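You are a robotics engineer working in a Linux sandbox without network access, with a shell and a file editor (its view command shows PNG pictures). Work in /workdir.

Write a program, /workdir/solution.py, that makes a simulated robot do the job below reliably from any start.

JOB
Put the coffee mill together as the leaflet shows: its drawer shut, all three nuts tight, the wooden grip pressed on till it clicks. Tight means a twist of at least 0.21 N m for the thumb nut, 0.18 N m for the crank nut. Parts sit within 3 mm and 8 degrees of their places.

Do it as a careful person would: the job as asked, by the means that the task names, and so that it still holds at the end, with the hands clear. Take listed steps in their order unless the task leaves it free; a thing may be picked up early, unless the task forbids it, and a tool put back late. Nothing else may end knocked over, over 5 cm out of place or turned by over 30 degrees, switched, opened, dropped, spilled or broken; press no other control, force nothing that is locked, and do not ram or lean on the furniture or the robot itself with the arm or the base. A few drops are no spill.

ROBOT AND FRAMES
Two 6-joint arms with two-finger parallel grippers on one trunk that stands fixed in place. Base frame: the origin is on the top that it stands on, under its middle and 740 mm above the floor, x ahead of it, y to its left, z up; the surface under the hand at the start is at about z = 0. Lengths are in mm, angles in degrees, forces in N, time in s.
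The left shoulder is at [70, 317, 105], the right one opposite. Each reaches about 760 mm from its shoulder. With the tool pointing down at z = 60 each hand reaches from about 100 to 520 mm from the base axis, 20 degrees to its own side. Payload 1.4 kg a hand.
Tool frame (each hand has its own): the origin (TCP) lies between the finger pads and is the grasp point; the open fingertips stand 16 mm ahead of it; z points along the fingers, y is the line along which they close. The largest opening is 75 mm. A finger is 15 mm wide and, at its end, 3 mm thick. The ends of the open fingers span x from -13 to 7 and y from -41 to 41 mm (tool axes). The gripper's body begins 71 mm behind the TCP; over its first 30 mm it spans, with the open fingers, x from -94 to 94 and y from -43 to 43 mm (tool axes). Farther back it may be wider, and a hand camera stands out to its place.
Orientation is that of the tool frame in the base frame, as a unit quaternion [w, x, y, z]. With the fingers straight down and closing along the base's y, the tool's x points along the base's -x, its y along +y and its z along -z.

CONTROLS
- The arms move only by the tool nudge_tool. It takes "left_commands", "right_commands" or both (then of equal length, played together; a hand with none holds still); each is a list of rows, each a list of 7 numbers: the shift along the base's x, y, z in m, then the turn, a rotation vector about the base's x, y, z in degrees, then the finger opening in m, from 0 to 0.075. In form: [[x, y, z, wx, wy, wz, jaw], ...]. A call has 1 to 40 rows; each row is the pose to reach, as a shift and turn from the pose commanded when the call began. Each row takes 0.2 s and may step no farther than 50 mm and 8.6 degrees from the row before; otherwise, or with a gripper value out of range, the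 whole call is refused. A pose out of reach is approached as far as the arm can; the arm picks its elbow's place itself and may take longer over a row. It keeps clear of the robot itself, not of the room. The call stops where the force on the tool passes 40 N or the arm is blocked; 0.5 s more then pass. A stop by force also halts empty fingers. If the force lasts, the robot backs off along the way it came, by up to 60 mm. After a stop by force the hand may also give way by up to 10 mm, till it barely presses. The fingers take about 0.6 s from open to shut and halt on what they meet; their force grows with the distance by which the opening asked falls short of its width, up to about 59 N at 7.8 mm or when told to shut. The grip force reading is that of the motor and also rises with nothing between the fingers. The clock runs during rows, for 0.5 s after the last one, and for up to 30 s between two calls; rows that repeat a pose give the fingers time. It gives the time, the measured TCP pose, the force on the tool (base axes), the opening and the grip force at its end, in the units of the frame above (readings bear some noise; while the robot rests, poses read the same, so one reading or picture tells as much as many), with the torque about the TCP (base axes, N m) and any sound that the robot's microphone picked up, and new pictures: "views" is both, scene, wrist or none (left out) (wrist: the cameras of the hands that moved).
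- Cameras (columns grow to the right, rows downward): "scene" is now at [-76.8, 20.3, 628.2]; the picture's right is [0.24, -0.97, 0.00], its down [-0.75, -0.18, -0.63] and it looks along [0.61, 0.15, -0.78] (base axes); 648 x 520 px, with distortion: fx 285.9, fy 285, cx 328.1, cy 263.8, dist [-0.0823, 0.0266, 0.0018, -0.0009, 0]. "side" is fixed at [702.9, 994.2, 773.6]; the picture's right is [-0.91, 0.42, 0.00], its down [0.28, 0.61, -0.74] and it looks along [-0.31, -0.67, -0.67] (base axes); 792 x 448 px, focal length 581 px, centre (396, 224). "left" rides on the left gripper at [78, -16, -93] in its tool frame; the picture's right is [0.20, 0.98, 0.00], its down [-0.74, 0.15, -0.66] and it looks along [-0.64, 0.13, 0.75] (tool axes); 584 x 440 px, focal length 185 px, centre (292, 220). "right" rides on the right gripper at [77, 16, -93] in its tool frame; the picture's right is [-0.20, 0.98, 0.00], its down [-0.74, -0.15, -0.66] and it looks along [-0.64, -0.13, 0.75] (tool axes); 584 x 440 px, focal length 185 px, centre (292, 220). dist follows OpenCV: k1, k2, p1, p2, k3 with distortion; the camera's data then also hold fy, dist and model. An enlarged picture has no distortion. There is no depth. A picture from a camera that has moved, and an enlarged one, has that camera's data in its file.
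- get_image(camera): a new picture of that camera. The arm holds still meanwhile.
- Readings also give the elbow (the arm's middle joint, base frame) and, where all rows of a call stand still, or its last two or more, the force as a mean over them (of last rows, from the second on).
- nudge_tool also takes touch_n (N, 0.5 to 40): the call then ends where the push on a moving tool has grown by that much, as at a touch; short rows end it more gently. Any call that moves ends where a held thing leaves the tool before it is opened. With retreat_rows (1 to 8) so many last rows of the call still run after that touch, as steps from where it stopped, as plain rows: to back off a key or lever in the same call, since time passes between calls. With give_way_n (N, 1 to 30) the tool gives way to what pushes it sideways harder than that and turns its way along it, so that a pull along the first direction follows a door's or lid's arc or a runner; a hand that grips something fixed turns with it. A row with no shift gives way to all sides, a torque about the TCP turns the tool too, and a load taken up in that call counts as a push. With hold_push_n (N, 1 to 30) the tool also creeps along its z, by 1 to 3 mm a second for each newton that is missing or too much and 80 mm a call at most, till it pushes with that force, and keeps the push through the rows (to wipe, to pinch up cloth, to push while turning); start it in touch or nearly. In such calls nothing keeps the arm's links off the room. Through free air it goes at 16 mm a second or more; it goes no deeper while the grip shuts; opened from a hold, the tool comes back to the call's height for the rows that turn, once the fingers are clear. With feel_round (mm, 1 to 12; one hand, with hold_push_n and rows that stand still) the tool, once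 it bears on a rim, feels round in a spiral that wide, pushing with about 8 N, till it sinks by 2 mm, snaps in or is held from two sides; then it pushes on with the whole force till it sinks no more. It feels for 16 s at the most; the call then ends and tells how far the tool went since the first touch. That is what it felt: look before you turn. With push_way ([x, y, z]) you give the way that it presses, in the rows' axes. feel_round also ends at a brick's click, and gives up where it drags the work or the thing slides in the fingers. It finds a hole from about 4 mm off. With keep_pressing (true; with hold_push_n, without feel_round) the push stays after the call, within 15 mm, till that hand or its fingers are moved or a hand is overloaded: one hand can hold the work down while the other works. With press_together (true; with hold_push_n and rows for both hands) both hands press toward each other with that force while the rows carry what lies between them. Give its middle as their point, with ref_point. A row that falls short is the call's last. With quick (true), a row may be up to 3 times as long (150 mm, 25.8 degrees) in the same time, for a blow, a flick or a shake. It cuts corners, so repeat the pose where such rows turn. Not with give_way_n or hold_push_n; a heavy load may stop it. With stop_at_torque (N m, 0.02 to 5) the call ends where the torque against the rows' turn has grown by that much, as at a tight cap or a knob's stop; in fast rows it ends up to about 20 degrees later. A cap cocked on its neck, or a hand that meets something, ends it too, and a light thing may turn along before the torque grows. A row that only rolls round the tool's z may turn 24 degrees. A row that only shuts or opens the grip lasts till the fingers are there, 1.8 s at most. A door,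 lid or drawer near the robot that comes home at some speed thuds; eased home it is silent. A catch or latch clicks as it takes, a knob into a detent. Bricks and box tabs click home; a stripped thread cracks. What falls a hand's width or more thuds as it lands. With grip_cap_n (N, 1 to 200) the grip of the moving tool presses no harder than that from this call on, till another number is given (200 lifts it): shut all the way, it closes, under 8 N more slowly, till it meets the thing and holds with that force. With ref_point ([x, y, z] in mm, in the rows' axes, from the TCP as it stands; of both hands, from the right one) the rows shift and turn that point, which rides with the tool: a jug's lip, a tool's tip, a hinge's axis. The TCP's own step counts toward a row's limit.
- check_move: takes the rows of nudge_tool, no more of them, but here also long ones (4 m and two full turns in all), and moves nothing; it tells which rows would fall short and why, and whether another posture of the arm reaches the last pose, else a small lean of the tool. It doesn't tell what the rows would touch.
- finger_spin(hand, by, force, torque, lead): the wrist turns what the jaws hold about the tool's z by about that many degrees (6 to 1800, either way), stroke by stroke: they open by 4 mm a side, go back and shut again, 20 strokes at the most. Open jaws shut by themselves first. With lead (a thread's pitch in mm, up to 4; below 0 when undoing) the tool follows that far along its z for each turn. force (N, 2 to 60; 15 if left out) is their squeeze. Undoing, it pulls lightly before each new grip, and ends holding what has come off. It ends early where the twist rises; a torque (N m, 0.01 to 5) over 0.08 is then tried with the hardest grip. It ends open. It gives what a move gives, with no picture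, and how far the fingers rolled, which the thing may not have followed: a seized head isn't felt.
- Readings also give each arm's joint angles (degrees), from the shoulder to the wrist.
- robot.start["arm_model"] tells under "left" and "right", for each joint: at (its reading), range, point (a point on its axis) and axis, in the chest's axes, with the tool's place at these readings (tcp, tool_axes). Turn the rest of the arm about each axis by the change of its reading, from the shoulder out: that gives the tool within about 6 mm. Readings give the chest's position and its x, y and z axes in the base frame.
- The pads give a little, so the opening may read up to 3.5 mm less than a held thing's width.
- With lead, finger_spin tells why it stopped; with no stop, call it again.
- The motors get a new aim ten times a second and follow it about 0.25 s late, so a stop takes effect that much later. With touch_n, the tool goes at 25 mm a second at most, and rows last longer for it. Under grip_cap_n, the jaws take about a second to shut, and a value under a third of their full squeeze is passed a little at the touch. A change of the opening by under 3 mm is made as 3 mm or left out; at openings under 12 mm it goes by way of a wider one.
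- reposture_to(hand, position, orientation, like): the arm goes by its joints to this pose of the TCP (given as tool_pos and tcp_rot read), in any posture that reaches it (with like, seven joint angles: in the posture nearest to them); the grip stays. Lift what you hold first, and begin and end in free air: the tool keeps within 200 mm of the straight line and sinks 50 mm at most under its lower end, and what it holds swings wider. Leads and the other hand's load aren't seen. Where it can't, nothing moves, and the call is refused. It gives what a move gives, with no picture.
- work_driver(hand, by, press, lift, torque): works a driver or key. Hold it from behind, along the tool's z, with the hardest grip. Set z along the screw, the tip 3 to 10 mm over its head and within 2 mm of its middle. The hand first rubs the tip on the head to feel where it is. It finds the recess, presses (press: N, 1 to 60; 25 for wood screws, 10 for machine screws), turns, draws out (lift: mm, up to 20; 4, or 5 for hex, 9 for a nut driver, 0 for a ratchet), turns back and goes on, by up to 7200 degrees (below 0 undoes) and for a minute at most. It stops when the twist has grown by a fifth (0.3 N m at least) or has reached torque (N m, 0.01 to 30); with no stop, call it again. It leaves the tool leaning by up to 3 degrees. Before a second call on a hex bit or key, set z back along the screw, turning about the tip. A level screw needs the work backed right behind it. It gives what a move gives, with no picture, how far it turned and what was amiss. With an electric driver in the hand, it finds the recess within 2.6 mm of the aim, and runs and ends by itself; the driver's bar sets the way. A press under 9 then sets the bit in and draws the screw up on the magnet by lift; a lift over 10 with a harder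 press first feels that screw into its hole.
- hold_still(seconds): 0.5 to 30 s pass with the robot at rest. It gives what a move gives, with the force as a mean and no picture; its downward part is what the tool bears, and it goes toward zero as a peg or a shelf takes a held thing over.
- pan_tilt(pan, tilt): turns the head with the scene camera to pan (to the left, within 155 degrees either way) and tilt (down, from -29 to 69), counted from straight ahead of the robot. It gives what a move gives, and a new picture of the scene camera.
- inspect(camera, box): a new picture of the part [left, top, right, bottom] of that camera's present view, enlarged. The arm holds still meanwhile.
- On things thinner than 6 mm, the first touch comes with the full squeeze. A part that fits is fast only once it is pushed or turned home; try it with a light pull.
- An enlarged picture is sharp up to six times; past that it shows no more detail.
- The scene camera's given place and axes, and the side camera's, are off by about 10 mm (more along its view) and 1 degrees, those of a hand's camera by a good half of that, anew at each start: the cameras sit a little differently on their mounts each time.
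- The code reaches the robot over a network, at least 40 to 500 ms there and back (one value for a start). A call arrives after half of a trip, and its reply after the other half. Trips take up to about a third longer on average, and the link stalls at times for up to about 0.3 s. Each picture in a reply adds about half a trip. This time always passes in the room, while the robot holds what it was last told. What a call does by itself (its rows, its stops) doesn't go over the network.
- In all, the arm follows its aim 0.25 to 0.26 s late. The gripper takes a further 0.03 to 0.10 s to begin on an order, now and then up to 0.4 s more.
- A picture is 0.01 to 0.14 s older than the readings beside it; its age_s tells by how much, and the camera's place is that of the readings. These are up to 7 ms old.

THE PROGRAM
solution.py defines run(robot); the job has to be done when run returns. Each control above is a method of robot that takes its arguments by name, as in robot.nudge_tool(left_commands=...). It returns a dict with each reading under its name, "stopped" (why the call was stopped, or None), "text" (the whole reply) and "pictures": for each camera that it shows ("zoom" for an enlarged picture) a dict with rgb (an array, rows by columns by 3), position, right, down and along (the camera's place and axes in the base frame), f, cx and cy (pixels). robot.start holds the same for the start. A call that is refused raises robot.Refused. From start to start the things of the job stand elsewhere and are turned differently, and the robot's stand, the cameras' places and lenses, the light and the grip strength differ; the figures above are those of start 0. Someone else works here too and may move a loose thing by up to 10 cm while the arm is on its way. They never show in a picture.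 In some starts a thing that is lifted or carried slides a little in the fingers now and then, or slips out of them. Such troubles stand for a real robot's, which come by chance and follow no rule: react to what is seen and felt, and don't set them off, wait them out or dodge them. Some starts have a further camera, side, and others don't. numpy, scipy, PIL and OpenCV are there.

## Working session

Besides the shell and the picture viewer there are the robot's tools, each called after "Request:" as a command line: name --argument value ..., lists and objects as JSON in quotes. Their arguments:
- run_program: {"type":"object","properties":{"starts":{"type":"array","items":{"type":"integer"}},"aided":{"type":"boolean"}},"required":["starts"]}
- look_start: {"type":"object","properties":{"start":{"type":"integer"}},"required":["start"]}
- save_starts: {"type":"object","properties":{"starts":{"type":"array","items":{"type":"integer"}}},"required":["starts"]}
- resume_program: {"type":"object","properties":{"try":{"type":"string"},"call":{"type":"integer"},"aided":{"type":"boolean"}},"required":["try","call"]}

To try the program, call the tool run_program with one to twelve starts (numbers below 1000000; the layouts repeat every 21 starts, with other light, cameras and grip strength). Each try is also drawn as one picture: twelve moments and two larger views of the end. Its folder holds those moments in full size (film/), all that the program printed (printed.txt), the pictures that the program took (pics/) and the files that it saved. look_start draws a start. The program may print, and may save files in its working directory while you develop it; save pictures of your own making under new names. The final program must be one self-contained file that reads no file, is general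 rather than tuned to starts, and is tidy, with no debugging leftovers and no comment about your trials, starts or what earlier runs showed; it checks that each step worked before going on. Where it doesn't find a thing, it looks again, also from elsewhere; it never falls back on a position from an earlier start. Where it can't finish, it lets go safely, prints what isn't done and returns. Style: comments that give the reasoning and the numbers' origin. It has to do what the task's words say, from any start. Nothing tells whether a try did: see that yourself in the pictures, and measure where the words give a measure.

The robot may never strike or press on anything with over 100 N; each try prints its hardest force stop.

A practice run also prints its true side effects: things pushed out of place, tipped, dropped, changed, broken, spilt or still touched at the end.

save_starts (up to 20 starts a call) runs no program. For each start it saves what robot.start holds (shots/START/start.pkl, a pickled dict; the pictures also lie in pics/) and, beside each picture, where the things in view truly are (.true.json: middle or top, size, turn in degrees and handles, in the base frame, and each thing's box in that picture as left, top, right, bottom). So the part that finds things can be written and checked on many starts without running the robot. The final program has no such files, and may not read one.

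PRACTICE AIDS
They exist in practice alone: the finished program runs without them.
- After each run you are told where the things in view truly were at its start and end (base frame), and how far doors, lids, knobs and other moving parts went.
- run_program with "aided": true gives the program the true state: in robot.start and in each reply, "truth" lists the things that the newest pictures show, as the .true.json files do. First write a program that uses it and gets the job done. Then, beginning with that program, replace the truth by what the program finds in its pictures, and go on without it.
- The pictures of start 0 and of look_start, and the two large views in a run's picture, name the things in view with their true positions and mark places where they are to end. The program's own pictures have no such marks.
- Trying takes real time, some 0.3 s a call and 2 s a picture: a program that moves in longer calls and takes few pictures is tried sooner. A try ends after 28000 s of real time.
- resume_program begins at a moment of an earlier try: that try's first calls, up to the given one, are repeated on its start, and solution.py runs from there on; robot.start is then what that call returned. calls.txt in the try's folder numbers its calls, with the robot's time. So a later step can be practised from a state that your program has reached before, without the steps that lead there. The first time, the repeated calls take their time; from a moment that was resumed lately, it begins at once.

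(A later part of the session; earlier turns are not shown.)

```bash
cd /workdir && cat src/i_survey.py
```

```text
# --------------------------------------------------------------------------------------
# Finding the things.
# --------------------------------------------------------------------------------------

WANTED = (LEAFLET, CASE, BLOCK, DRAWER, HOPPER, CRANK, COVER, BURR, GRIND_RING, GRIP, THUMB_NUT, THUMB_NUT,
          CRANK_NUT, LOCK_RING, CONE, SLEEVE, WASHER)


def parked(side, azimuth):
    """Drawn back and up, over everything but the leaflet."""
    return pose(ARM_FOOT[side] * (1, 1, 0) + 190 * along(azimuth) + 270 * Z, tool_rot(azimuth, 45))


class Survey(Bench):
    def __init__(self, robot):
        super().__init__(robot)
        self.table = None           # the table's outline, as far as it has been seen
        self.refuted = []           # (kind, place) of finds that a closer look didn't bear out

    def missing(self):
        kinds = list(WANTED)
        for thing in self.things:
            if thing.kind in kinds:
                kinds.remove(thing.kind)
        return kinds

    def surroundings(self):
        """The wall behind the leaflet, and a ceiling over whatever hasn't been found yet."""
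        blocks = []
        missing = [kind for kind in self.missing() if kind is not LEAFLET]
        if missing:
            tallest = max(SPINDLE_IN_BLOCK + SPINDLE_LENGTH if kind is BLOCK else kind.height for kind in missing)
            blocks.append(placed_blocks([slab(-2000, 2000, -2000, 2000, 0, tallest)], np.eye(4)))
        if LEAFLET not in self.missing():
            T = self.the(LEAFLET).T
            edge = max(((self.table - T[:2, 3]) @ T[:2, 1]).max(), LEAFLET.blocks[0, 1] * 2)
            blocks.append(placed_blocks([slab(-2000, 2000, edge, edge + 500, 0, 2000)], T))
        return blocks

    def on_table(self, points):
        """How far inside the table's outline these points lie."""
        sides = np.roll(self.table, -1, 0) - self.table
        inward = np.c_[-sides[:, 1], sides[:, 0]] / np.linalg.norm(sides, axis=1, keepdims=True)
        return ((np.atleast_2d(points)[:, None, :2] - self.table) * inward).sum(2).min(1)

    def trace_table(self, colours):
        rim = colours.view.on_level(colours.table_hull, 0)[:, :2]
        rim = np.vstack([rim] + ([] if self.table is None else [self.table]))
        self.table = cv2.convexHull(np.clip(rim, -2000, 2000).astype(np.float32))[:, 0].astype(float)

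    def park(self, *arms, avoid=None):
        """Out of the scene camera's way, and clear of the balls to avoid: straight ahead, or as near to that as may be."""
        for arm in arms or self.arms.values():
            room, outward = self.room(arm), np.sign(ARM_FOOT[arm.side][1])

            def clearance(T):
                if avoid is None:
                    return min(room.at(T, 75), 35)
                return min(room.at(T, 75), 35, least_gap(self.arm_balls(arm.side, solve_arm(arm.side, T), 75), avoid) - 25)

            T = max((parked(arm.side, outward * azimuth) for azimuth in (5, 18, 32, -10, 48, 65, 85, 105)), key=clearance)
            if apart(T, arm.T)[0] > 15:
                self.travel(arm, T)

    @staticmethod
    def lay(thing, view, fit):
        """Take a thing's place from a fit. A camera's aim is good to 0.15 degrees on the head and
        0.6 on a hand, which tells the more the flatter it looks across the table."""
        thing.lying = on_the_table(view, thing.kind, fit.T, thing.lying)
        sight = thing.middle - view.camera[:3, 3]
        thing.doubt = 2 + math.radians(0.15 if view.name == "scene" else 0.6) * (sight @ sight) / abs(sight[2])

    def identify(self, colours, blob, kinds, toppled=False):
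        """Which of these kinds shows on this blob, by its colours and then by its edges. Gives the thing or None."""
        view, guesses = colours.view, []
        for kind in set(kinds):
            if colours.area(kind.paint, blob) > 0.2 * kind.paint_area:
                for stance in kind.stances[:None if toppled else 1]:
                    guesses += [(score, kind, T) for score, T in colours.guess(kind, stance, blob)[:3] if score > 0.25]
        guesses.sort(key=lambda guess: -guess[0])
        best, found = 1.15, None
        for score, kind, T in guesses[:6]:
            if score < guesses[0][0] - 0.25 or any(k is kind and norm(p - T[:3, 3]) < 12 for k, p in self.refuted):
                continue
            thing = Thing(kind, T, self)
            slide = 1.5 + kind.radius / 15
            prior = self.bearings.doubt(view, thing.placed, thing.middle) * 0.25 + spread((slide, slide, 0.3), (0.2, 0.2, 6))
            fit = locate(view, kind.mesh, T, prior, thing.middle, self.others_than(near=thing.middle),
                         (0, -6, 6) if kind.radius > 40 and T[2, 2] > 0.9 else (0,), 3)
            score, shown = colours.agreement(kind.mesh, fit.T)
            self.note(kind, fit, score, shown)
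            if fit.cover > 0.35 and score[0] > 0.4 and shown[0] > 0.35 and fit.cover + score[0] > best:
                # What is largely hidden is left for another camera.
                self.lay(thing, view, fit)
                best, found = fit.cover + score[0], thing if shown[0] > 0.65 else None
        return found

    def find_leaflet(self, colours):
        """It is too like the wall to be told by its colour, so its foot is looked for."""
        view, best, found = colours.view, 1.2, None
        bare = colours.like("table")
        for T in colours.straight_feet(420):
            fit = locate(view, LEAFLET.mesh, T, spread((12, 5, 8), (0.6, 0.6, 2), T), tries=3)
            # The fit may catch on the printed frame, so it only tells the place along the foot's line.
            T = shifted(T, T[:3, 0] * (T[:3, 0] @ (on_the_table(view, LEAFLET, fit.T, T) - T)[:3, 3]))
            # A strip of table lies before its foot; behind the board none shows.
            front, face = (view.project(apply(T, [(x, y, z) for x in range(-200, 201, 10) for y, z in rows]))
                           for rows in ([(-20, 0)], [(10, 17), (35, 60), (70, 120), (130, 225)]))
            free = view.sample(front, 1 - colours.covered) * view.inside(front)
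            score = (view.sample(front, bare) * free).sum() / (free.sum() + 3) - 3 * view.sample(face, bare).mean()
            self.note(LEAFLET, fit, [score], [free.mean()])
            if fit.cover > 0.45 and fit.cover + score > best:
                best, found = fit.cover + score, Thing(LEAFLET, T, self)
        if found:
            self.things.append(found)
            self.cover(colours, found)

    def note(self, *a):
        pass

    def adopt(self, thing):
        self.things.append(thing)
        if thing.kind is CASE:
            self.bearings.forget_case(thing.lying, 20, 3)
        if thing.kind is BLOCK and not any(other.kind is SPINDLE for other in self.things):
            self.things.append(Thing(SPINDLE, shifted(thing.T, SPINDLE_IN_BLOCK * Z), self))

    def search(self, name, kinds=WANTED, toppled=False):
        """Look for the missing ones of these kinds with a camera. Gives the wide picture's colours."""
        wide = self.colours(self.look(name))
        if name == "scene":
            self.trace_table(wide)
        if LEAFLET in kinds and LEAFLET in self.missing():
            self.find_leaflet(wide)
        tried = []
        while True:
            wanted = [kind for kind in self.missing() if kind in kinds and kind is not LEAFLET]
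            blobs = [(blob, wide.view.on_level(blob.mean(0), 0)) for blob in wide.blobs()] if wanted else []
            blobs = [(blob, p) for blob, p in blobs if all(norm(p - before) > 12 for before in tried)
                     and min(norm(p - foot) for foot in ARM_FOOT.values()) < 900 and norm(p - wide.view.camera[:3, 3]) < wide.view.f * 4.5
                     and any(wide.area(kind.paint, blob) > 0.1 * kind.paint_area for kind in wanted)]
            if not blobs or len(tried) > 40:
                return wide
            blob, p = blobs[0]
            tried.append(p)
            close = self.colours(self.look(name, wide.view.on_level(blob, 10), 25))
            for blob in close.blobs():
                # What touches the picture's edge gets a picture of its own.
                mine = close.view.inside(blob, 3).all() or norm(close.view.on_level(blob.mean(0), 0) - p) < 40
                while mine and len(blob) > 30:
                    thing = self.identify(close, blob, [kind for kind in wanted if kind in self.missing()], toppled)
                    if not thing:
                        break
                    self.adopt(thing)
                    self.cover(wide, thing)
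                    self.cover(close, thing)
                    blob = blob[close.covered[blob[:, 1], blob[:, 0]] == 0]

    def viewpoints(self, arm, target, distances):
        """Tool poses from which the hand camera sees a point above its fingers, nearest first."""
        room, eye = self.room(arm), self.bearings.mount(arm.side)[:3, 3]
        bearing = heading(target - ARM_FOOT[arm.side])
        for distance in distances:
            found = []
            for swing, down, skew in itertools.product((0, -35, 35, -70, 70), (30, 42, 54, 66, 78), (0, -25, 25)):
                R = tool_rot(bearing + swing + skew, 80 - down)
                T = pose(target - distance * rz(bearing + swing) @ ry(down)[:, 0] - R @ eye, R)
                if slack(arm.side, T) > 5 and room.at(T, 75) > 22:
                    ray = np.linspace(apply(T, eye), target, 40)[:-3]
                    if gaps_to(room.solids, np.c_[ray, np.zeros(len(ray))]).min() > 5:
                        found.append(T)
            if found:
                yield found

    def calibrate(self, arm, count=5):
        """Sight the case from postures as unlike each other as may be."""
        target = apply(self.the(CASE).T, (0, 0, 92))
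        rings = self.viewpoints(arm, target, (210, 270, 340, 420, 510, 610, 720))
        poses = [T for ring_ in itertools.islice(rings, 2) for T in ring_]
        joints = np.array([solve_arm(arm.side, T) for T in poses]).reshape(-1, 6) * (1, 1, 1, 1, 1, 0.6)
        done, unlike = 0, -np.abs(joints - np.median(joints, 0)).sum(1) if poses else []
        for attempt in range(min(len(poses), count + 4)):
            k = int(np.argmax(unlike))
            distances = np.linalg.norm(joints - joints[k], axis=1)
            unlike = np.minimum(unlike, distances) if attempt else distances
            try:
                self.travel(arm, poses[k])
            except Trouble:
                continue
            done += self.sight_case(arm.side) is not None
            if done == count:
                break
        if done < 2:
            raise Trouble(f"the {arm.side} hand's camera can't make out the case")

    def go_and_see(self, target, distances):
        """Bring a hand camera to where it sees a point, steeply and from near by. Gives that arm, or None."""
        options = [(norm(T[:3, 3] - target) + 200 * abs(T[2, 2] + 0.9), arm, T) for arm in self.arms.values()
                   if not arm.held for T in next(self.viewpoints(arm, target, distances), [])]
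        for _, arm, T in sorted(options, key=lambda option: option[0])[:3]:
            try:
                self.travel(arm, T)
                return arm
            except Trouble:
                continue
        return None

    def find_all(self, toppled=False):
        """Search till nothing is missing: with the scene camera, then with the hands behind whatever hid the table from it."""
        ticks = np.arange(-900, 900, 25.0)
        cells = np.array([(x, y, 8) for x in ticks for y in ticks])
        reach = np.min([np.linalg.norm(cells - foot, axis=1) for foot in ARM_FOOT.values()], 0)
        cells = cells[(reach < 800) & (reach > 90) & (self.on_table(cells) > 10)]
        cells = cells[gaps_to(self.room(self.arms["left"]).solids, np.c_[cells, np.full(len(cells), 8)]).min(1) > 0]
        # The parts were laid out around the case, so the cells near it are the likeliest.
        unseen = np.exp(-np.linalg.norm(cells - self.the(CASE).middle, axis=1) / 250)

        def sweep(name):
            wide = self.search(name, toppled=toppled)
            at = wide.view.project(cells)
            near = wide.view.inside(at) & (wide.view.local(cells)[:, 2] > 20) & (np.linalg.norm(wide.view.local(cells), axis=1) < wide.view.f * 4)
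            # A blob that wasn't recognised stays worth another look.
            unseen[near] *= 1 - 0.9 * wide.view.sample(at[near], wide.like("table") * (1 - wide.covered))

        sweep("scene")
        for _ in range(16):
            if not self.missing():
                break
            nearness = np.exp(-(np.linalg.norm(cells[:, None] - cells, axis=2) / 50) ** 2).astype(np.float32)
            k = int(np.argmax(unseen * (nearness @ unseen)))
            unseen *= 1 - 0.6 * nearness[k]
            arm = self.go_and_see(cells[k], (260, 340, 430, 530))
            if arm:
                sweep(arm.side)
                if self.missing():
                    self.park(arm)
                    sweep("scene")
        if self.missing():
            raise Trouble("not found: " + ", ".join(kind.name for kind in self.missing()))
        # What was only glimpsed from afar gets a closer look.
        for thing in self.things:
            if thing.doubt > 9 and thing.seat is None and thing.kind is not CASE:
                arm = self.go_and_see(thing.middle, (220, 280, 340))
                seen = arm and self.sight_loose(thing, arm.side)
                if seen:
                    self.lay(thing, *seen)
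                thing.doubt = min(thing.doubt, 9)

    def forget(self, thing):
        """The spindle is found by its block, so the two are forgotten together."""
        pair = (BLOCK, SPINDLE) if thing.kind in (BLOCK, SPINDLE) and self.the(SPINDLE).in_block else ()
        self.things = [other for other in self.things if other is not thing and other.kind not in pair]

    def find_case(self, name):
        """Sight the case, which may have been nudged or even moved."""
        for shift, turn, least in ((0.3, 0.2, 0.45), (4, 3, 0.5), (35, 10, 0.55)):
            before = self.bearings.P.copy()
            self.bearings.loosen_case(shift, turn)
            if self.sight_case(name, least):
                return True
            self.bearings.P = before
        return False

    def check_things(self):
        """Someone else works here too: see that no bare table shows where a thing was, and find what has gone."""
        view = self.look("scene")
        bare = Colours(view, self.table_tints["scene"]).like("table")
        for thing in [thing for thing in self.things if thing.loose or thing.kind in (CASE, BLOCK)]:
            points, paints, shown = patches(view, thing.kind.mesh, thing.T, self.others_than(thing, near=thing.middle), 80)
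            at = view.project(apply(thing.T, points[shown & (paints != "mirror")]))
            at = at[view.sample(at, view.blind) == 0]
            if len(at) < 12 or view.sample(at, bare).mean() < (0.1 if thing.kind is CASE else 0.25 if thing.kind.radius > 25 else 0.5):
                continue
            if thing.kind is CASE:
                self.find_case("scene")
                continue
            seen = thing.loose and self.sight_loose(thing, "scene")
            if seen:
                self.lay(thing, *seen)
            else:
                self.forget(thing)
        if self.missing():
            self.search("scene", toppled=True)
        if self.missing():
            self.park()
            self.find_all(toppled=True)

    def survey(self):
        for arm in self.arms.values():
            arm.line(shifted(arm.T, 20 * Z))
            arm.follow([arm.true_q, solve_arm(arm.side, parked(arm.side, arm.q[0]))], rest=1)
            for jaw in (45, 75):
                arm.grip(jaw)
                self.sight_fingers(arm)
        self.search("scene", (LEAFLET, CASE))
        if LEAFLET in self.missing():
            raise Trouble("the leaflet isn't in sight")
        self.park()
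        self.search("scene", (CASE, BLOCK))
        if CASE in self.missing():
            raise Trouble("the case isn't in sight")
        self.sight_case("scene")
        for arm in sorted(self.arms.values(), key=lambda arm: norm(ARM_FOOT[arm.side] - self.the(CASE).middle)):
            self.calibrate(arm)
            self.park(arm)
        # The scene camera's place is better known now, so what it saw is looked at anew.
        self.sight_case("scene")
        leaflet = self.the(LEAFLET)
        self.things, self.table = [self.the(CASE)], None
        self.search("scene", (LEAFLET,))
        if LEAFLET in self.missing():
            self.things.append(leaflet)
        self.find_all()
```

```bash
cd /workdir && cat src/k_plan.py src/x_dev.py
```

```text
# --------------------------------------------------------------------------------------
# Planning: which arm, which grasp, from which side; and what has to make way first.
# --------------------------------------------------------------------------------------

class Way:
    """One way to do something. `goal` is the pose of the thing to which the grasp applies;
    `balls` is the room that the arm needs, and `blockers` are the loose things in it."""

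    def __init__(self, side, grasp, goal, score, balls, blockers):
        self.side, self.grasp, self.goal = side, grasp, goal
        self.score, self.balls, self.blockers = score, balls, blockers
        self.extra = self.helper = self.turn = None


def ranked(ways):
    return sorted(filter(None, ways), key=lambda way: -way.score)


def best(ways):
    return next(iter(ranked(ways)), None)


class Judge:
    """Rates runs of tool poses. Fixed things rule a run out; loose ones only cost, since they can be moved.
    `mill` stands for the case and its parts, when the question is about another place or stage."""

    def __init__(self, bench, skip=(), mill=None):
        things = [thing for thing in bench.things if thing not in skip and not thing.holder]
        fixed = [thing.blocks() for thing in things if not thing.loose and (mill is None or thing.seat is None and thing.kind is not CASE)]
        self.rooms = {side: Room(side, bench.bearings.mount(side)[:3, 3], fixed + (mill or []), None, bench.surroundings()) for side in SIDES}
        loose = [(thing, block) for thing in things if thing.loose for block in thing.blocks()]
        self.owners, self.blocks = [thing for thing, _ in loose], np.reshape([block for _, block in loose], (-1, 9))

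    def in_the_way(self, balls):
        """The loose things within 5 mm of these balls, and the clearance of the rest."""
        near = np.nonzero(blocks_near(self.blocks, balls))[0]
        gaps = gaps_to(self.blocks[near], balls).min(0)
        return list(dict.fromkeys(self.owners[k] for k in near[gaps < 5])), gaps[gaps >= 5].min(initial=99)

    def rate(self, side, grasp, goal, poses, gap=None, load=None):
        """The way through these poses, or None. A load counts at the first of them."""
        joints = []
        for T in poses:
            q = solve_arm(side, T)
            if q is None or (q < JOINT_LOW + 1).any() or (q > JOINT_HIGH - 1).any():
                return None
            joints.append(q)
        room, swept, clear = self.rooms[side], [], 12.0
        for q in joints:
            swept.append(room.balls(q, grasp.opening if gap is None else gap, None if swept else load))
            gaps = room.gaps(q, swept[-1])
            # The fingers have to come close; only the rest of the arm earns by its clearance.
            clear = min(clear, gaps[:FINGERS.start].min(), gaps[FINGERS.stop:].min())
            if clear < 2 or gaps[FINGERS].min() < -0.5:
                return None
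        swept, joints = np.vstack(swept), np.array(joints)
        blockers, rest = self.in_the_way(swept)
        spare = min((joints - JOINT_LOW).min(), (JOINT_HIGH - joints).min(), 20)
        score = min(clear, rest) + 0.4 * spare - 0.03 * np.abs(joints[0, 4:]).sum() - grasp.cost - 20 * len(blockers)
        return Way(side, grasp, goal, score, swept, blockers)

    def picks(self, kind, T, side, grasp):
        """The ways to take a thing at T with this arm and grasp, best first."""
        if norm(T[:2, 3] - ARM_FOOT[side][:2]) > 860:
            return []
        ways = []
        for turn in likes(kind, T):
            tool = T @ turn @ grasp.tool
            poses = [tool, backed_off(tool, 40)] + [shifted(tool, 40 * Z)] * (kind is SPINDLE)
            ways.append(self.rate(side, grasp, T @ turn, poses))
        return ranked(ways)


def longest_arc(ways):
    """The longest unbroken run among ways that go once round, 10 degrees apart; 120 degrees are enough."""
    runs = [list(itertools.takewhile(bool, (ways + ways)[k:k + 13])) for k in range(len(ways))]
    return max(runs, key=lambda run: (len(run), sum(way.score for way in run)))


class Planner(Survey):
    def fitting_ways(self, kind, C, seats=None, crank=0.0):
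        """For each arm and grasp, the best way to put a part on."""
        fitting, judge = FITTINGS[kind], Judge(self, mill=mill_blocks(C, kind, crank))
        seats = seats or [seat_of(kind, crank) @ turn for turn in likes(kind)]
        heights = [fitting.hover - fitting.seat, fitting.gates[-1] - fitting.seat, fitting.release - fitting.seat]
        return ranked(best(judge.rate(side, grasp, seat, [shifted(C @ seat @ grasp.tool, h * Z) for h in heights], grasp.width + 10) for seat in seats)
                      for side in SIDES for grasp in GRASPS[kind])

    def facings(self, kind, C, side, grasp, judge, stud=0.0):
        """The ways to hold a nut, from all sides in the order in which it is turned."""
        fitting = FITTINGS[kind]
        seats = [seat_of(kind, stud=stud) @ flat(0, 0, -turn) for turn in range(0, 360, 10)]
        return [judge.rate(side, grasp, seat, [shifted(C @ seat @ grasp.tool, h * Z) for h in (0, fitting.release - fitting.seat + 4)], grasp.width + 10)
                for seat in seats]

    def stroke_way(self, kind, C, judge, arc):
        """The way to put a nut on in the middle of an arc and to turn it through that; `extra` is its span."""
        if len(arc) < 5:
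            return None
        span, grasp, fitting = 10 * (len(arc) - 1), arc[0].grasp, FITTINGS[kind]
        goal = arc[0].goal @ flat(0, 0, -span / 2)
        way = judge.rate(arc[0].side, grasp, goal, [shifted(C @ goal @ grasp.tool, (fitting.hover - fitting.seat) * Z)], grasp.width + 10)
        if way:
            way.extra, way.score = span, np.mean([each.score for each in arc]) + span / 6
            way.balls = np.vstack([way.balls] + [each.balls for each in arc[::2]])
            way.blockers = judge.in_the_way(way.balls)[0]
        return way

    def thumb_nut_ways(self, C, stud):
        judge = Judge(self, mill=mill_blocks(C, THUMB_NUT))
        return ranked(self.stroke_way(THUMB_NUT, C, judge, longest_arc(self.facings(THUMB_NUT, C, side, grasp, judge, stud)))
                      for side in SIDES for grasp in GRASPS[THUMB_NUT])

    def crank_grasp_ways(self, C, crank, grasps, before):
        """Ways to come at the crank's pin or grip along the fingers."""
        judge, P = Judge(self, mill=mill_blocks(C, before, crank)), C @ seat_of(CRANK, crank)
        return ranked(judge.rate(side, grasp, P, [P @ grasp.tool, P @ grasp.tool @ pose((0, 0, -40))], max(grasp.opening, 34))
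                      for side in SIDES for grasp in grasps)

    def crank_nut_ways(self, C, crank):
        """The spindle would turn along, so the other hand has to hold the crank's pin: that is each way's `helper`."""
        judge, helpers, ways = Judge(self, mill=mill_blocks(C, CRANK_NUT, crank)), self.crank_grasp_ways(C, crank, PIN_GRASPS, CRANK_NUT), []
        for side, grasp in itertools.product(SIDES, GRASPS[CRANK_NUT][3:]):
            around, found = self.facings(CRANK_NUT, C, side, grasp, judge), []
            for helper in [helper for helper in helpers if helper.side != side][:12:2] if any(around) else ():
                arc = longest_arc([way if way and least_gap(way.balls[::3], helper.balls[::2]) > 22 else None for way in around])
                way = self.stroke_way(CRANK_NUT, C, judge, arc)
                if way:
                    way.helper, way.score = helper, way.score + helper.score / 2
                    found.append(way)
            ways.append(best(found))
        return ranked(ways)

    def grip_ways(self, C, crank):
        """The ways to put the grip on its pin; none unless it can be squeezed home there as well."""
        return self.crank_grasp_ways(C, crank, SQUEEZES, None) and self.fitting_ways(GRIP, C, crank=crank)

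    def drawer_ways(self, C):
        """The drawer is set on the plinth and pushed in till `extra` mm are left and the fingers near the case."""
        judge, ways = Judge(self, [self.the(DRAWER)], mill_blocks(C, DRAWER)), []
        for side, grasp in itertools.product(SIDES, DRAWER_PUTS):
            load = balls_of(DRAWER)
            load[:, :3] = apply(inv(grasp.tool), load[:, :3])
            for left in (34, 48, 60, 72):
                start, end = (C @ DRAWER_SEAT @ pose((0, -out, 0)) @ grasp.tool for out in (104, left))
                way = judge.rate(side, grasp, DRAWER_SEAT, [shifted(start, 4 * Z), shifted(start, 30 * Z), end, backed_off(end, 35)], grasp.width + 10, load)
                if way:
                    way.extra, way.score = left, way.score - left / 12
                    ways.append(way)
                    break
        return ranked(ways)

    def shutting_ways(self, C, left):
        judge = Judge(self, [self.the(DRAWER)], mill_blocks(C, DRAWER))
        ends = [C @ DRAWER_SEAT @ pose((0, -out, 0)) for out in (left + 6, 0)]
        return ranked(judge.rate(side, grasp, DRAWER_SEAT, [T for end in ends for T in (end @ grasp.tool, backed_off(end @ grasp.tool, 35))])
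                      for side in SIDES for grasp in DRAWER_SHUTS)

    def suits_drawer(self, C):
        return bool(self.shutting_ways(C, 72) and self.drawer_ways(C))

    def suits_mill(self, C, span=50):
        """Whether every later step could be done with the case at C, and the nuts turned by `span` degrees a stroke."""
        spindle = self.the(SPINDLE)
        judge = Judge(self, [spindle])
        cranks = sorted(range(0, 360, 45), key=lambda crank: apply(C @ seat_of(GRIP, crank), (0, 0, 0))[0])
        return (all(any(way.extra >= span for way in self.thumb_nut_ways(C, stud)) for stud in (-STUD_OUT, STUD_OUT))
                and any(judge.picks(SPINDLE, spindle.T, way.side, way.grasp) for way in self.fitting_ways(SPINDLE, C))
                and all(self.fitting_ways(kind, C) for kind in (BURR, WASHER, HOPPER, LOCK_RING))
                and any(way.extra >= span for crank in cranks for way in self.crank_nut_ways(C, crank))
                and any(self.grip_ways(C, crank) for crank in cranks))

    def case_move(self, suits):
        """The least troublesome slide of the case to a place that suits, or None."""
        C, judge = self.bearings.case(), Judge(self, mill=[])
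        # Its outline with the drawer's knob, as balls that stand 12 mm out for the slide's wandering.
        rim = np.array([(x, y, 22) for x in np.linspace(-68, 68, 8) for y in np.linspace(-75, 54, 8) if abs(x) > 60 or not -70 < y < 50])
        fixed = np.vstack([judge.rooms["left"].solids, judge.rooms["left"].own_foot, *self.surroundings()])
        options = []
        for dx, dy, turn in itertools.product(range(-210, 211, 35), range(-210, 211, 35), range(-100, 101, 25)):
            goal = flat(C[0, 3] + dx, C[1, 3] + dy, yaw_of(C) + turn)
            near, far = sorted(norm(goal[:2, 3] - foot[:2]) for foot in ARM_FOOT.values())
            if 230 < near < 440 and far < 740 and (dx or dy or turn):
                steps = [between(C, goal, share) for share in np.linspace(0, 1, 2 + int(math.hypot(dx, dy) / 30 + abs(turn) / 15))]
                balls = np.c_[np.vstack([apply(T, rim) for T in steps[1:]]), np.full(len(rim) * (len(steps) - 1), 22.0)]
                if gaps_to(fixed, balls).min() > 0 and self.on_table(balls[:, :3]).min() > 30:
                    # A stud behind the hopper is hard to get at, so they should stand side by side as the arm sees them.
                    askew = abs(unit(min((goal[:3, 3] - foot for foot in ARM_FOOT.values()), key=norm)) @ goal[:3, 0])
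                    cost = math.hypot(dx, dy) / 12 + abs(turn) / 8 + abs(near - 340) / 8 + 12 * askew + 8 * len(judge.in_the_way(balls)[0])
                    options.append((cost, steps, balls))
        refused = []
        for _, steps, balls in sorted(options, key=lambda option: option[0]):
            goal = steps[-1]
            if any(distance < 40 and angle < 20 for distance, angle in (apart(goal, T) for T in refused)):
                continue
            way = best(judge.rate(side, grasp, goal, [T @ grasp.tool for T in steps] + [shifted(T @ grasp.tool, 35 * Z) for T in (C, goal)])
                       for side in SIDES for grasp in CASE_GRASPS)
            if way and suits(goal):
                way.balls = np.vstack([way.balls, balls])
                way.blockers = judge.in_the_way(way.balls)[0]
                return way
            refused += [goal] * bool(way)
            if len(refused) > 30:
                break
        return None

    def spots(self, thing, keep_out, sides):
        """Free places on the table, the handiest for these arms first."""
        radius = thing.kind.radius if tilt_of(thing.kind.stances[0]) < 20 else thing.kind.height / 2 + 4
        cells = np.array([(x, y, 10, radius) for x in range(-60, 700, 25) for y in range(-800, 801, 25)], float)
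        cells = cells[self.on_table(cells) > radius + 35]
        blocks = [other.blocks() for other in self.things if other is not thing and not other.holder]
        blocks += [placed_blocks(POLE, np.eye(4)), *self.surroundings()] + [placed_blocks(FOOT, flat(*foot[:2])) for foot in ARM_FOOT.values()]
        free = gaps_to(np.vstack(blocks), cells).min(1)
        if keep_out is not None:
            low = keep_out[keep_out[:, 2] - keep_out[:, 3] < thing.kind.height + 15]
            gaps = np.linalg.norm(cells[:, None, :2] - low[:, :2], axis=2) - low[:, 3]
            free = np.minimum(free, gaps.min(1, initial=999) - radius + 8)
        reaches = np.array([np.linalg.norm(cells[:, :2] - ARM_FOOT[side][:2], axis=1) for side in sides])
        cost = (np.maximum(np.abs(reaches - 370) - 70, 0).sum(0) + 0.15 * np.linalg.norm(cells[:, :2] - thing.middle[:2], axis=1) - 2 * np.minimum(free, 60)
                + 2 * np.maximum(170 - np.linalg.norm(cells[:, :2] - self.the(CASE).middle[:2], axis=1), 0))
        taken = []
        for k in np.argsort(cost):
            if free[k] > 20 and reaches.max(0)[k] < 660 and all(norm(cells[k, :2] - before) > 45 for before in taken):
                taken.append(cells[k, :2])
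                yield cells[k, :2]

    def put_aside_way(self, thing, holds, wanted=(), keep_out=None):
        """How to put a thing down so that one of the wanted ways can take it from there. `holds` are the
        ways in which it can be picked up now. Gives the hold and the put, or None."""
        kind, judge, found = thing.kind, Judge(self, [thing]), []
        stance = kind.stances[0]
        stance = pose(-apply(stance, kind.middle) * (1, 1, 0)) @ stance
        for sides in dict.fromkeys(frozenset([hold.side] + [way.side for way in wanted[:1]]) for hold in holds):
            feasible = 0
            for spot in itertools.islice(self.spots(thing, keep_out, sides), 30):
                onward, count = {}, len(found)
                for hold, yaw in itertools.product([hold for hold in holds if hold.side in sides], ROUND):
                    T = flat(*spot, yaw) @ stance
                    put = judge.rate(hold.side, hold.grasp, T, [T @ hold.grasp.tool, backed_off(T @ hold.grasp.tool, 40)])
                    if put and not put.blockers:
                        key = yaw % (kind.period or 1) if tilt_of(stance) < 20 else yaw
                        if key not in onward:
                            onward[key] = max((pick.score + way.score for way in wanted for pick in judge.picks(kind, T, way.side, way.grasp)[:1]
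                                               if not pick.blockers), default=None if wanted else 0)
                        if onward[key] is not None:
                            found.append((hold.score + put.score + onward[key] - feasible, hold, put))
                feasible += len(found) > count
                if feasible == 4:
                    break
        return max(found, key=lambda option: option[0])[1:] if found else None

    def rake_way(self, thing):
        """With the hand rolled over, the camera no longer limits the lean and the arm reaches some 40 mm
        farther. A corner of the shut fingers then drops into a hole and draws the thing in by `extra`."""
        judge, ways = Judge(self, [thing]), []
        corners = np.array([(x, y, FINGER_TIP[2]) for x in (-5.5, 5.4) for y in (-2.9, 2.9)])
        for side, (hole, radius), roll, lean in itertools.product(SIDES, HOOKS.get(thing.kind, ()), (-65, 65, -80, 80), range(40, 66, 3)):
            hole = apply(thing.T, hole)
            outward = unit((hole - ARM_FOOT[side]) * (1, 1, 0))
            R = tool_rot(heading(outward), lean) @ rz(roll)
            corner = min(corners @ R.T, key=lambda point: point[2])
            tool = pose(hole + max(9 - radius, -radius / 3) * outward - 0.4 * radius * Z - corner, R)
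            lane = np.array([(*(thing.middle - share * outward)[:2], 10, thing.kind.radius) for share in (15, 30)])
            way = judge.rate(side, Grasp(0, inv(thing.T) @ tool, lean / 2, 0), thing.T, [tool, backed_off(tool, 30), shifted(tool, -35 * outward)])
            if way:
                way.extra, way.balls = -35 * outward, np.vstack([way.balls, lane])
                way.blockers = judge.in_the_way(way.balls)[0]
                ways.append(way)
        return best(ways)

    def swing_way(self, crank, turn, grasps, before):
        """The hold that takes the crank farthest through a turn; `extra` is the tool's poses on the way."""
        C, ways = self.bearings.case(), []
        marks = np.linspace(0, turn, math.ceil(abs(turn) / 12) + 1)[1:]
        judges = [Judge(self, mill=mill_blocks(C, before, crank + mark)) for mark in marks]
        for start, share in itertools.product(self.crank_grasp_ways(C, crank, grasps, before)[:40], (0, 0.7)):
            way = Way(start.side, start.grasp, start.goal, start.score, start.balls, [])
            way.extra = []
            for mark, judge in zip(marks, judges):
                # The pin turns between the pads, so the hand needn't turn all the way with the crank.
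                P = C @ seat_of(CRANK, crank + mark)
                tool = turned(P @ start.grasp.tool, (share - 1) * mark * Z, apply(P, (CRANK_THROW, 0, 0)))
                step = judge.rate(start.side, start.grasp, P, [tool, tool @ pose((0, 0, -30))], 40)
                if not step or step.blockers:
                    break
                way.extra.append(tool)
                way.score, way.balls, way.turn = way.score + 10, np.vstack([way.balls, step.balls]), mark
            ways += [way] * bool(way.extra)
        return best(ways)


# ---- development only ----
import pickle, os, traceback
np.set_printoptions(precision=1,suppress=True,linewidth=220)
_LOG=open('log.txt','a')
_CALLS=open('replies.txt','a')
def log(*a):
    print(*a,file=_LOG,flush=True)
def truth_things(t):
    t=t['things'] if isinstance(t,dict) else t
    out={}
    for x in t: out[x['name']+('2' if x['name'] in out else '')]=x
    return out
TRUTH={}; _T0=time.time()
class Spy:
    def __init__(s,robot):
        s._r=robot; s.start=robot.start; s.Refused=robot.Refused; s.n=0; s.calls=0; s.clock=0; s.truth=robot.start.get('truth'); s.last=robot.start
        if s.truth: TRUTH.update(truth_things(s.truth))
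    def __getattr__(s,name):
        f=getattr(s._r,name)
        def call(**k):
            r=f(**k); s.calls+=1; s.clock=r.get('clock',s.clock)
            if 'left_tool_pos' in r: s.last=r
            if r.get('truth'): s.truth=r['truth']; TRUTH.update(truth_things(s.truth))
            extra=[l for l in r['text'].split('\n') if not l.startswith(('left_','right_','chest','clock','head pan','truth'))] if name not in('inspect','get_image') else []
            side='left' if 'left_commands' in k else 'right' if 'right_commands' in k else None
            print('#%d %.1f [%.0f] %s'%(s.calls,s.clock,time.time()-_T0,name),[len(v) if isinstance(v,list) else v for v in k.values()],[l[:400] for l in extra],
                  side and (side,r[side+'_tool_pos'],r[side+'_force'],r[side+'_finger_gap'],r[side+'_grasp_force']),file=_CALLS,flush=True)
            if r.get('stopped') or any(w in r['text'] for w in ('sound','heard','click','thud','crack','reach')): log('   !! #%d %.0fs %s'%(s.calls,s.clock,name),r.get('stopped'),[e[:200] for e in extra])
            return r
        return call
_look=Rig.look
def _look2(self,name,points=None,around=0.0):
    v=_look(self,name,points,around); s=self.robot; v.n=s.n
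    d=dict(f=v.f,cx=v.centre[0]+.5,cy=v.centre[1]+.5,camera=v.camera,name=name,given=v.given,x=self.bearings.x.copy(),P=self.bearings.P.astype(np.float32),mounts=self.bearings.mounts,truth=s.truth,call=s.calls,
           q={k:a.q for k,a in self.arms.items()},gap={k:a.gap for k,a in self.arms.items()},T={k:a.T for k,a in self.arms.items()},
           things=[(t.kind.name,t.T) for t in getattr(self,'things',[])],
           png=cv2.imencode('.jpg',v.rgb[...,::-1],[cv2.IMWRITE_JPEG_QUALITY,97])[1])
    pickle.dump(d,open('v%03d.pkl'%s.n,'wb')); s.n+=1
    return v
Rig.look=_look2
NAMES={'mill case':(CASE,(0,8)),'grounds drawer':(DRAWER,(0,-33.5)),'outer burr':(BURR,(0,0)),'steel spindle':(SPINDLE,(0,0)),'thrust washer':(WASHER,(0,0)),'cone burr':(CONE,(0,0)),'spindle sleeve':(SLEEVE,(0,0)),'red hopper':(HOPPER,(0,0)),'hopper cover':(COVER,(0,0)),'notched grind ring':(GRIND_RING,(0,0)),'lock ring':(LOCK_RING,(0,0)),'crank arm':(CRANK,(-34.5,0)),'thumb nut':(THUMB_NUT,(0,0)),'thumb nut2':(THUMB_NUT,(0,0)),'crank nut':(CRANK_NUT,(0,0)),'wooden crank grip':(GRIP,(0,0))}
def true_pose(n,t=None):
    t=t or TRUTH[n]; k,off=NAMES[n]
    return flat(*t['centre'][:2],t['yaw'],t['foot_top_z'][0])@pose((*off,0))
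def truth_of(b,thing):
    """the true pose of a thing in the true case's frame, from the newest picture"""
    c=[(norm(vec(*x['centre'])-thing.middle),x) for x in b.robot.truth or [] if x['name'] in NAMES and NAMES[x['name']][0] is thing.kind]
    if not c or 'mill case' not in TRUTH: return ''
    x=min(c,key=lambda c:c[0])[1]; T=inv(true_pose('mill case'))@true_pose(x['name'],x)
    return 'TRUE %s yaw %.0f tilt %s'%(T[:3,3],yaw_of(T),x['tilt'])
def _d(x):
    if isinstance(x,Thing): return x.kind.name
    if isinstance(x,Kind): return x.name
    if isinstance(x,Arm): return x.side
    if isinstance(x,Way): return 'way(%s lean %.0f w%.0f score %.0f extra %s blk %s)'%(x.side,math.degrees(math.acos(np.clip(-x.grasp.tool[2,2],-1,1))),x.grasp.width,x.score,x.extra if np.isscalar(x.extra) else '',[t.kind.name for t in x.blockers])
    if isinstance(x,Fit): return 'fit(%.2f n%d s%.1f %s)'%(x.cover,x.count,x.strain,x.step)
    if isinstance(x,tuple): return ' '.join(map(_d,x)).strip()
    if isinstance(x,(str,bool,type(None))): return str(x)
    if isinstance(x,(int,float)): return '%.1f'%x
    return ''
def _at(b): return '#%d %.0fs'%(b.robot.calls,b.robot.clock)
def _after(cls,name):
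    f=getattr(cls,name)
    def w(self,*a,**k):
        r=f(self,*a,**k); t=next((x for x in a if isinstance(x,Thing)),None) or next((x.held for x in a if isinstance(x,Arm)),None)
        log('      %s v%d #%d'%(name,self.robot.n-1,self.robot.calls),_d(a),'=>',_d(r),truth_of(self,t) if t and name=='sight_seated' else ''); return r
    setattr(cls,name,w)
def _before(cls,name):
    f=getattr(cls,name)
    def w(self,*a,**k):
        log('  >',name,_at(self),'cpu %.0f'%time.process_time(),_d(a)); return f(self,*a,**k)
    setattr(cls,name,w)
for _n in ('sight_case','sight_fingers','sight_loose','sight_seated','sight_held'): _after(Bench,_n)
for _n in ('take_thing','put_down','rake','slide_case','clear','put_away','find_all','forget','reach_crank','screw','swing_crank','feel_in'): _before(Mill,_n)
_adopt=Survey.adopt
def _adopt2(self,t):
    _adopt(self,t); log('      FOUND',t.kind.name,t.middle,'%.0f'%yaw_of(t.T),'v%d'%(self.robot.n-1))
Survey.adopt=_adopt2
_sink=Hands.sink
def _sink2(self,arm,T,*a,**k):
    C=inv(self.bearings.case()); H=arm.hold if arm.held else np.eye(4); p0=(C@arm.T@H)[:3,3]; r=_sink(self,arm,T,*a,**k)
    log('        sink #%d'%self.robot.calls,r,p0,'->',(C@arm.T@H)[:3,3],'short %.1f'%(arm.T[2,3]-T[2,3]),'F',self.robot.last[arm.side+'_force']); return r
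Hands.sink=_sink2
def _stroked(self,nut,arm,helper,k):
    if self.robot.truth and k%3==2: self.robot.get_image(camera='scene')
    log('        stroke',k,_at(self),'twist %.2f gap %.1f'%(arm.twist,arm.gap),'lag',(arm.aimed-arm.T)[:3,3],'%.1f'%rotvec(arm.aim@inv(arm.read))[2],'z %.1f'%nut.seat[2,3],helper and (helper.aimed-helper.T)[:3,3] if helper else '',truth_of(self,nut) if k%3==2 else '')
Mill.stroked=_stroked
def _troubled(self,t): log('  TROUBLE',_at(self),t,[f.name for f in traceback.extract_tb(t.__traceback__)][1:])
Mill.troubled=_troubled
def _shared():
    g=globals(); out={n:v for n,v in g.items() if isinstance(v,(Kind,type)) and n[0]!='_'}
    for k,gs in GRASPS.items(): out.update({'%s/%d'%(k.name,i):x for i,x in enumerate(gs)})
    return out
def dump(b,tag):
    b.take(b.robot.hold_still(seconds=0.5)); ids={id(v):n for n,v in _shared().items()}; ids[id(b.robot)]='robot'
    class P(pickle.Pickler):
        def persistent_id(s,o): return ids.get(id(o))
    lenses=b.lenses; b.lenses={n:{k:(v if k!='rgb' else np.broadcast_to(np.uint8(0),v.shape[:2]+(0,))) for k,v in l.items()} for n,l in lenses.items()}
    P(open('state_%s.pkl'%tag,'wb')).dump((b,TRUTH,b.robot.calls,b.robot.n)); b.lenses=lenses
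def load_state(f,robot):
    sh=_shared(); sh['robot']=robot
    class U(pickle.Unpickler):
        def persistent_load(s,n): return sh[n]
    b,t,robot.calls,robot.n=U(open(f,'rb')).load(); TRUTH.update(t); return b
def report(b):
    if not b.robot.truth: return
    b.robot.get_image(camera='scene')
    for t in b.things:
        if t.seat is not None: log('END',t.kind.name,truth_of(b,t))
def drive(b,first=0,last=99):
    steps=b.steps()
    try:
        for k,step in list(enumerate(steps))[first:last]:
            log('STEP',k,step[0],_at(b),'cpu %.0f'%time.process_time(),'real %.0f'%(time.time()-_T0)); b.insist(*step[1:]); dump(b,k+1); log('   state',k+1,'call',b.robot.calls)
        log('ALL DONE',_at(b))
    except Trouble as e: log('FAILED',_at(b),e); print('FAILED',e)
    except Exception: log('CRASH',_at(b),traceback.format_exc()); print('CRASH'); return
    b.stand_clear(); report(b); log('FINISHED',_at(b),'cpu %.0f'%time.process_time(),'real %.0f'%(time.time()-_T0))
def run(robot):
    drive(Mill(Spy(robot)))
```

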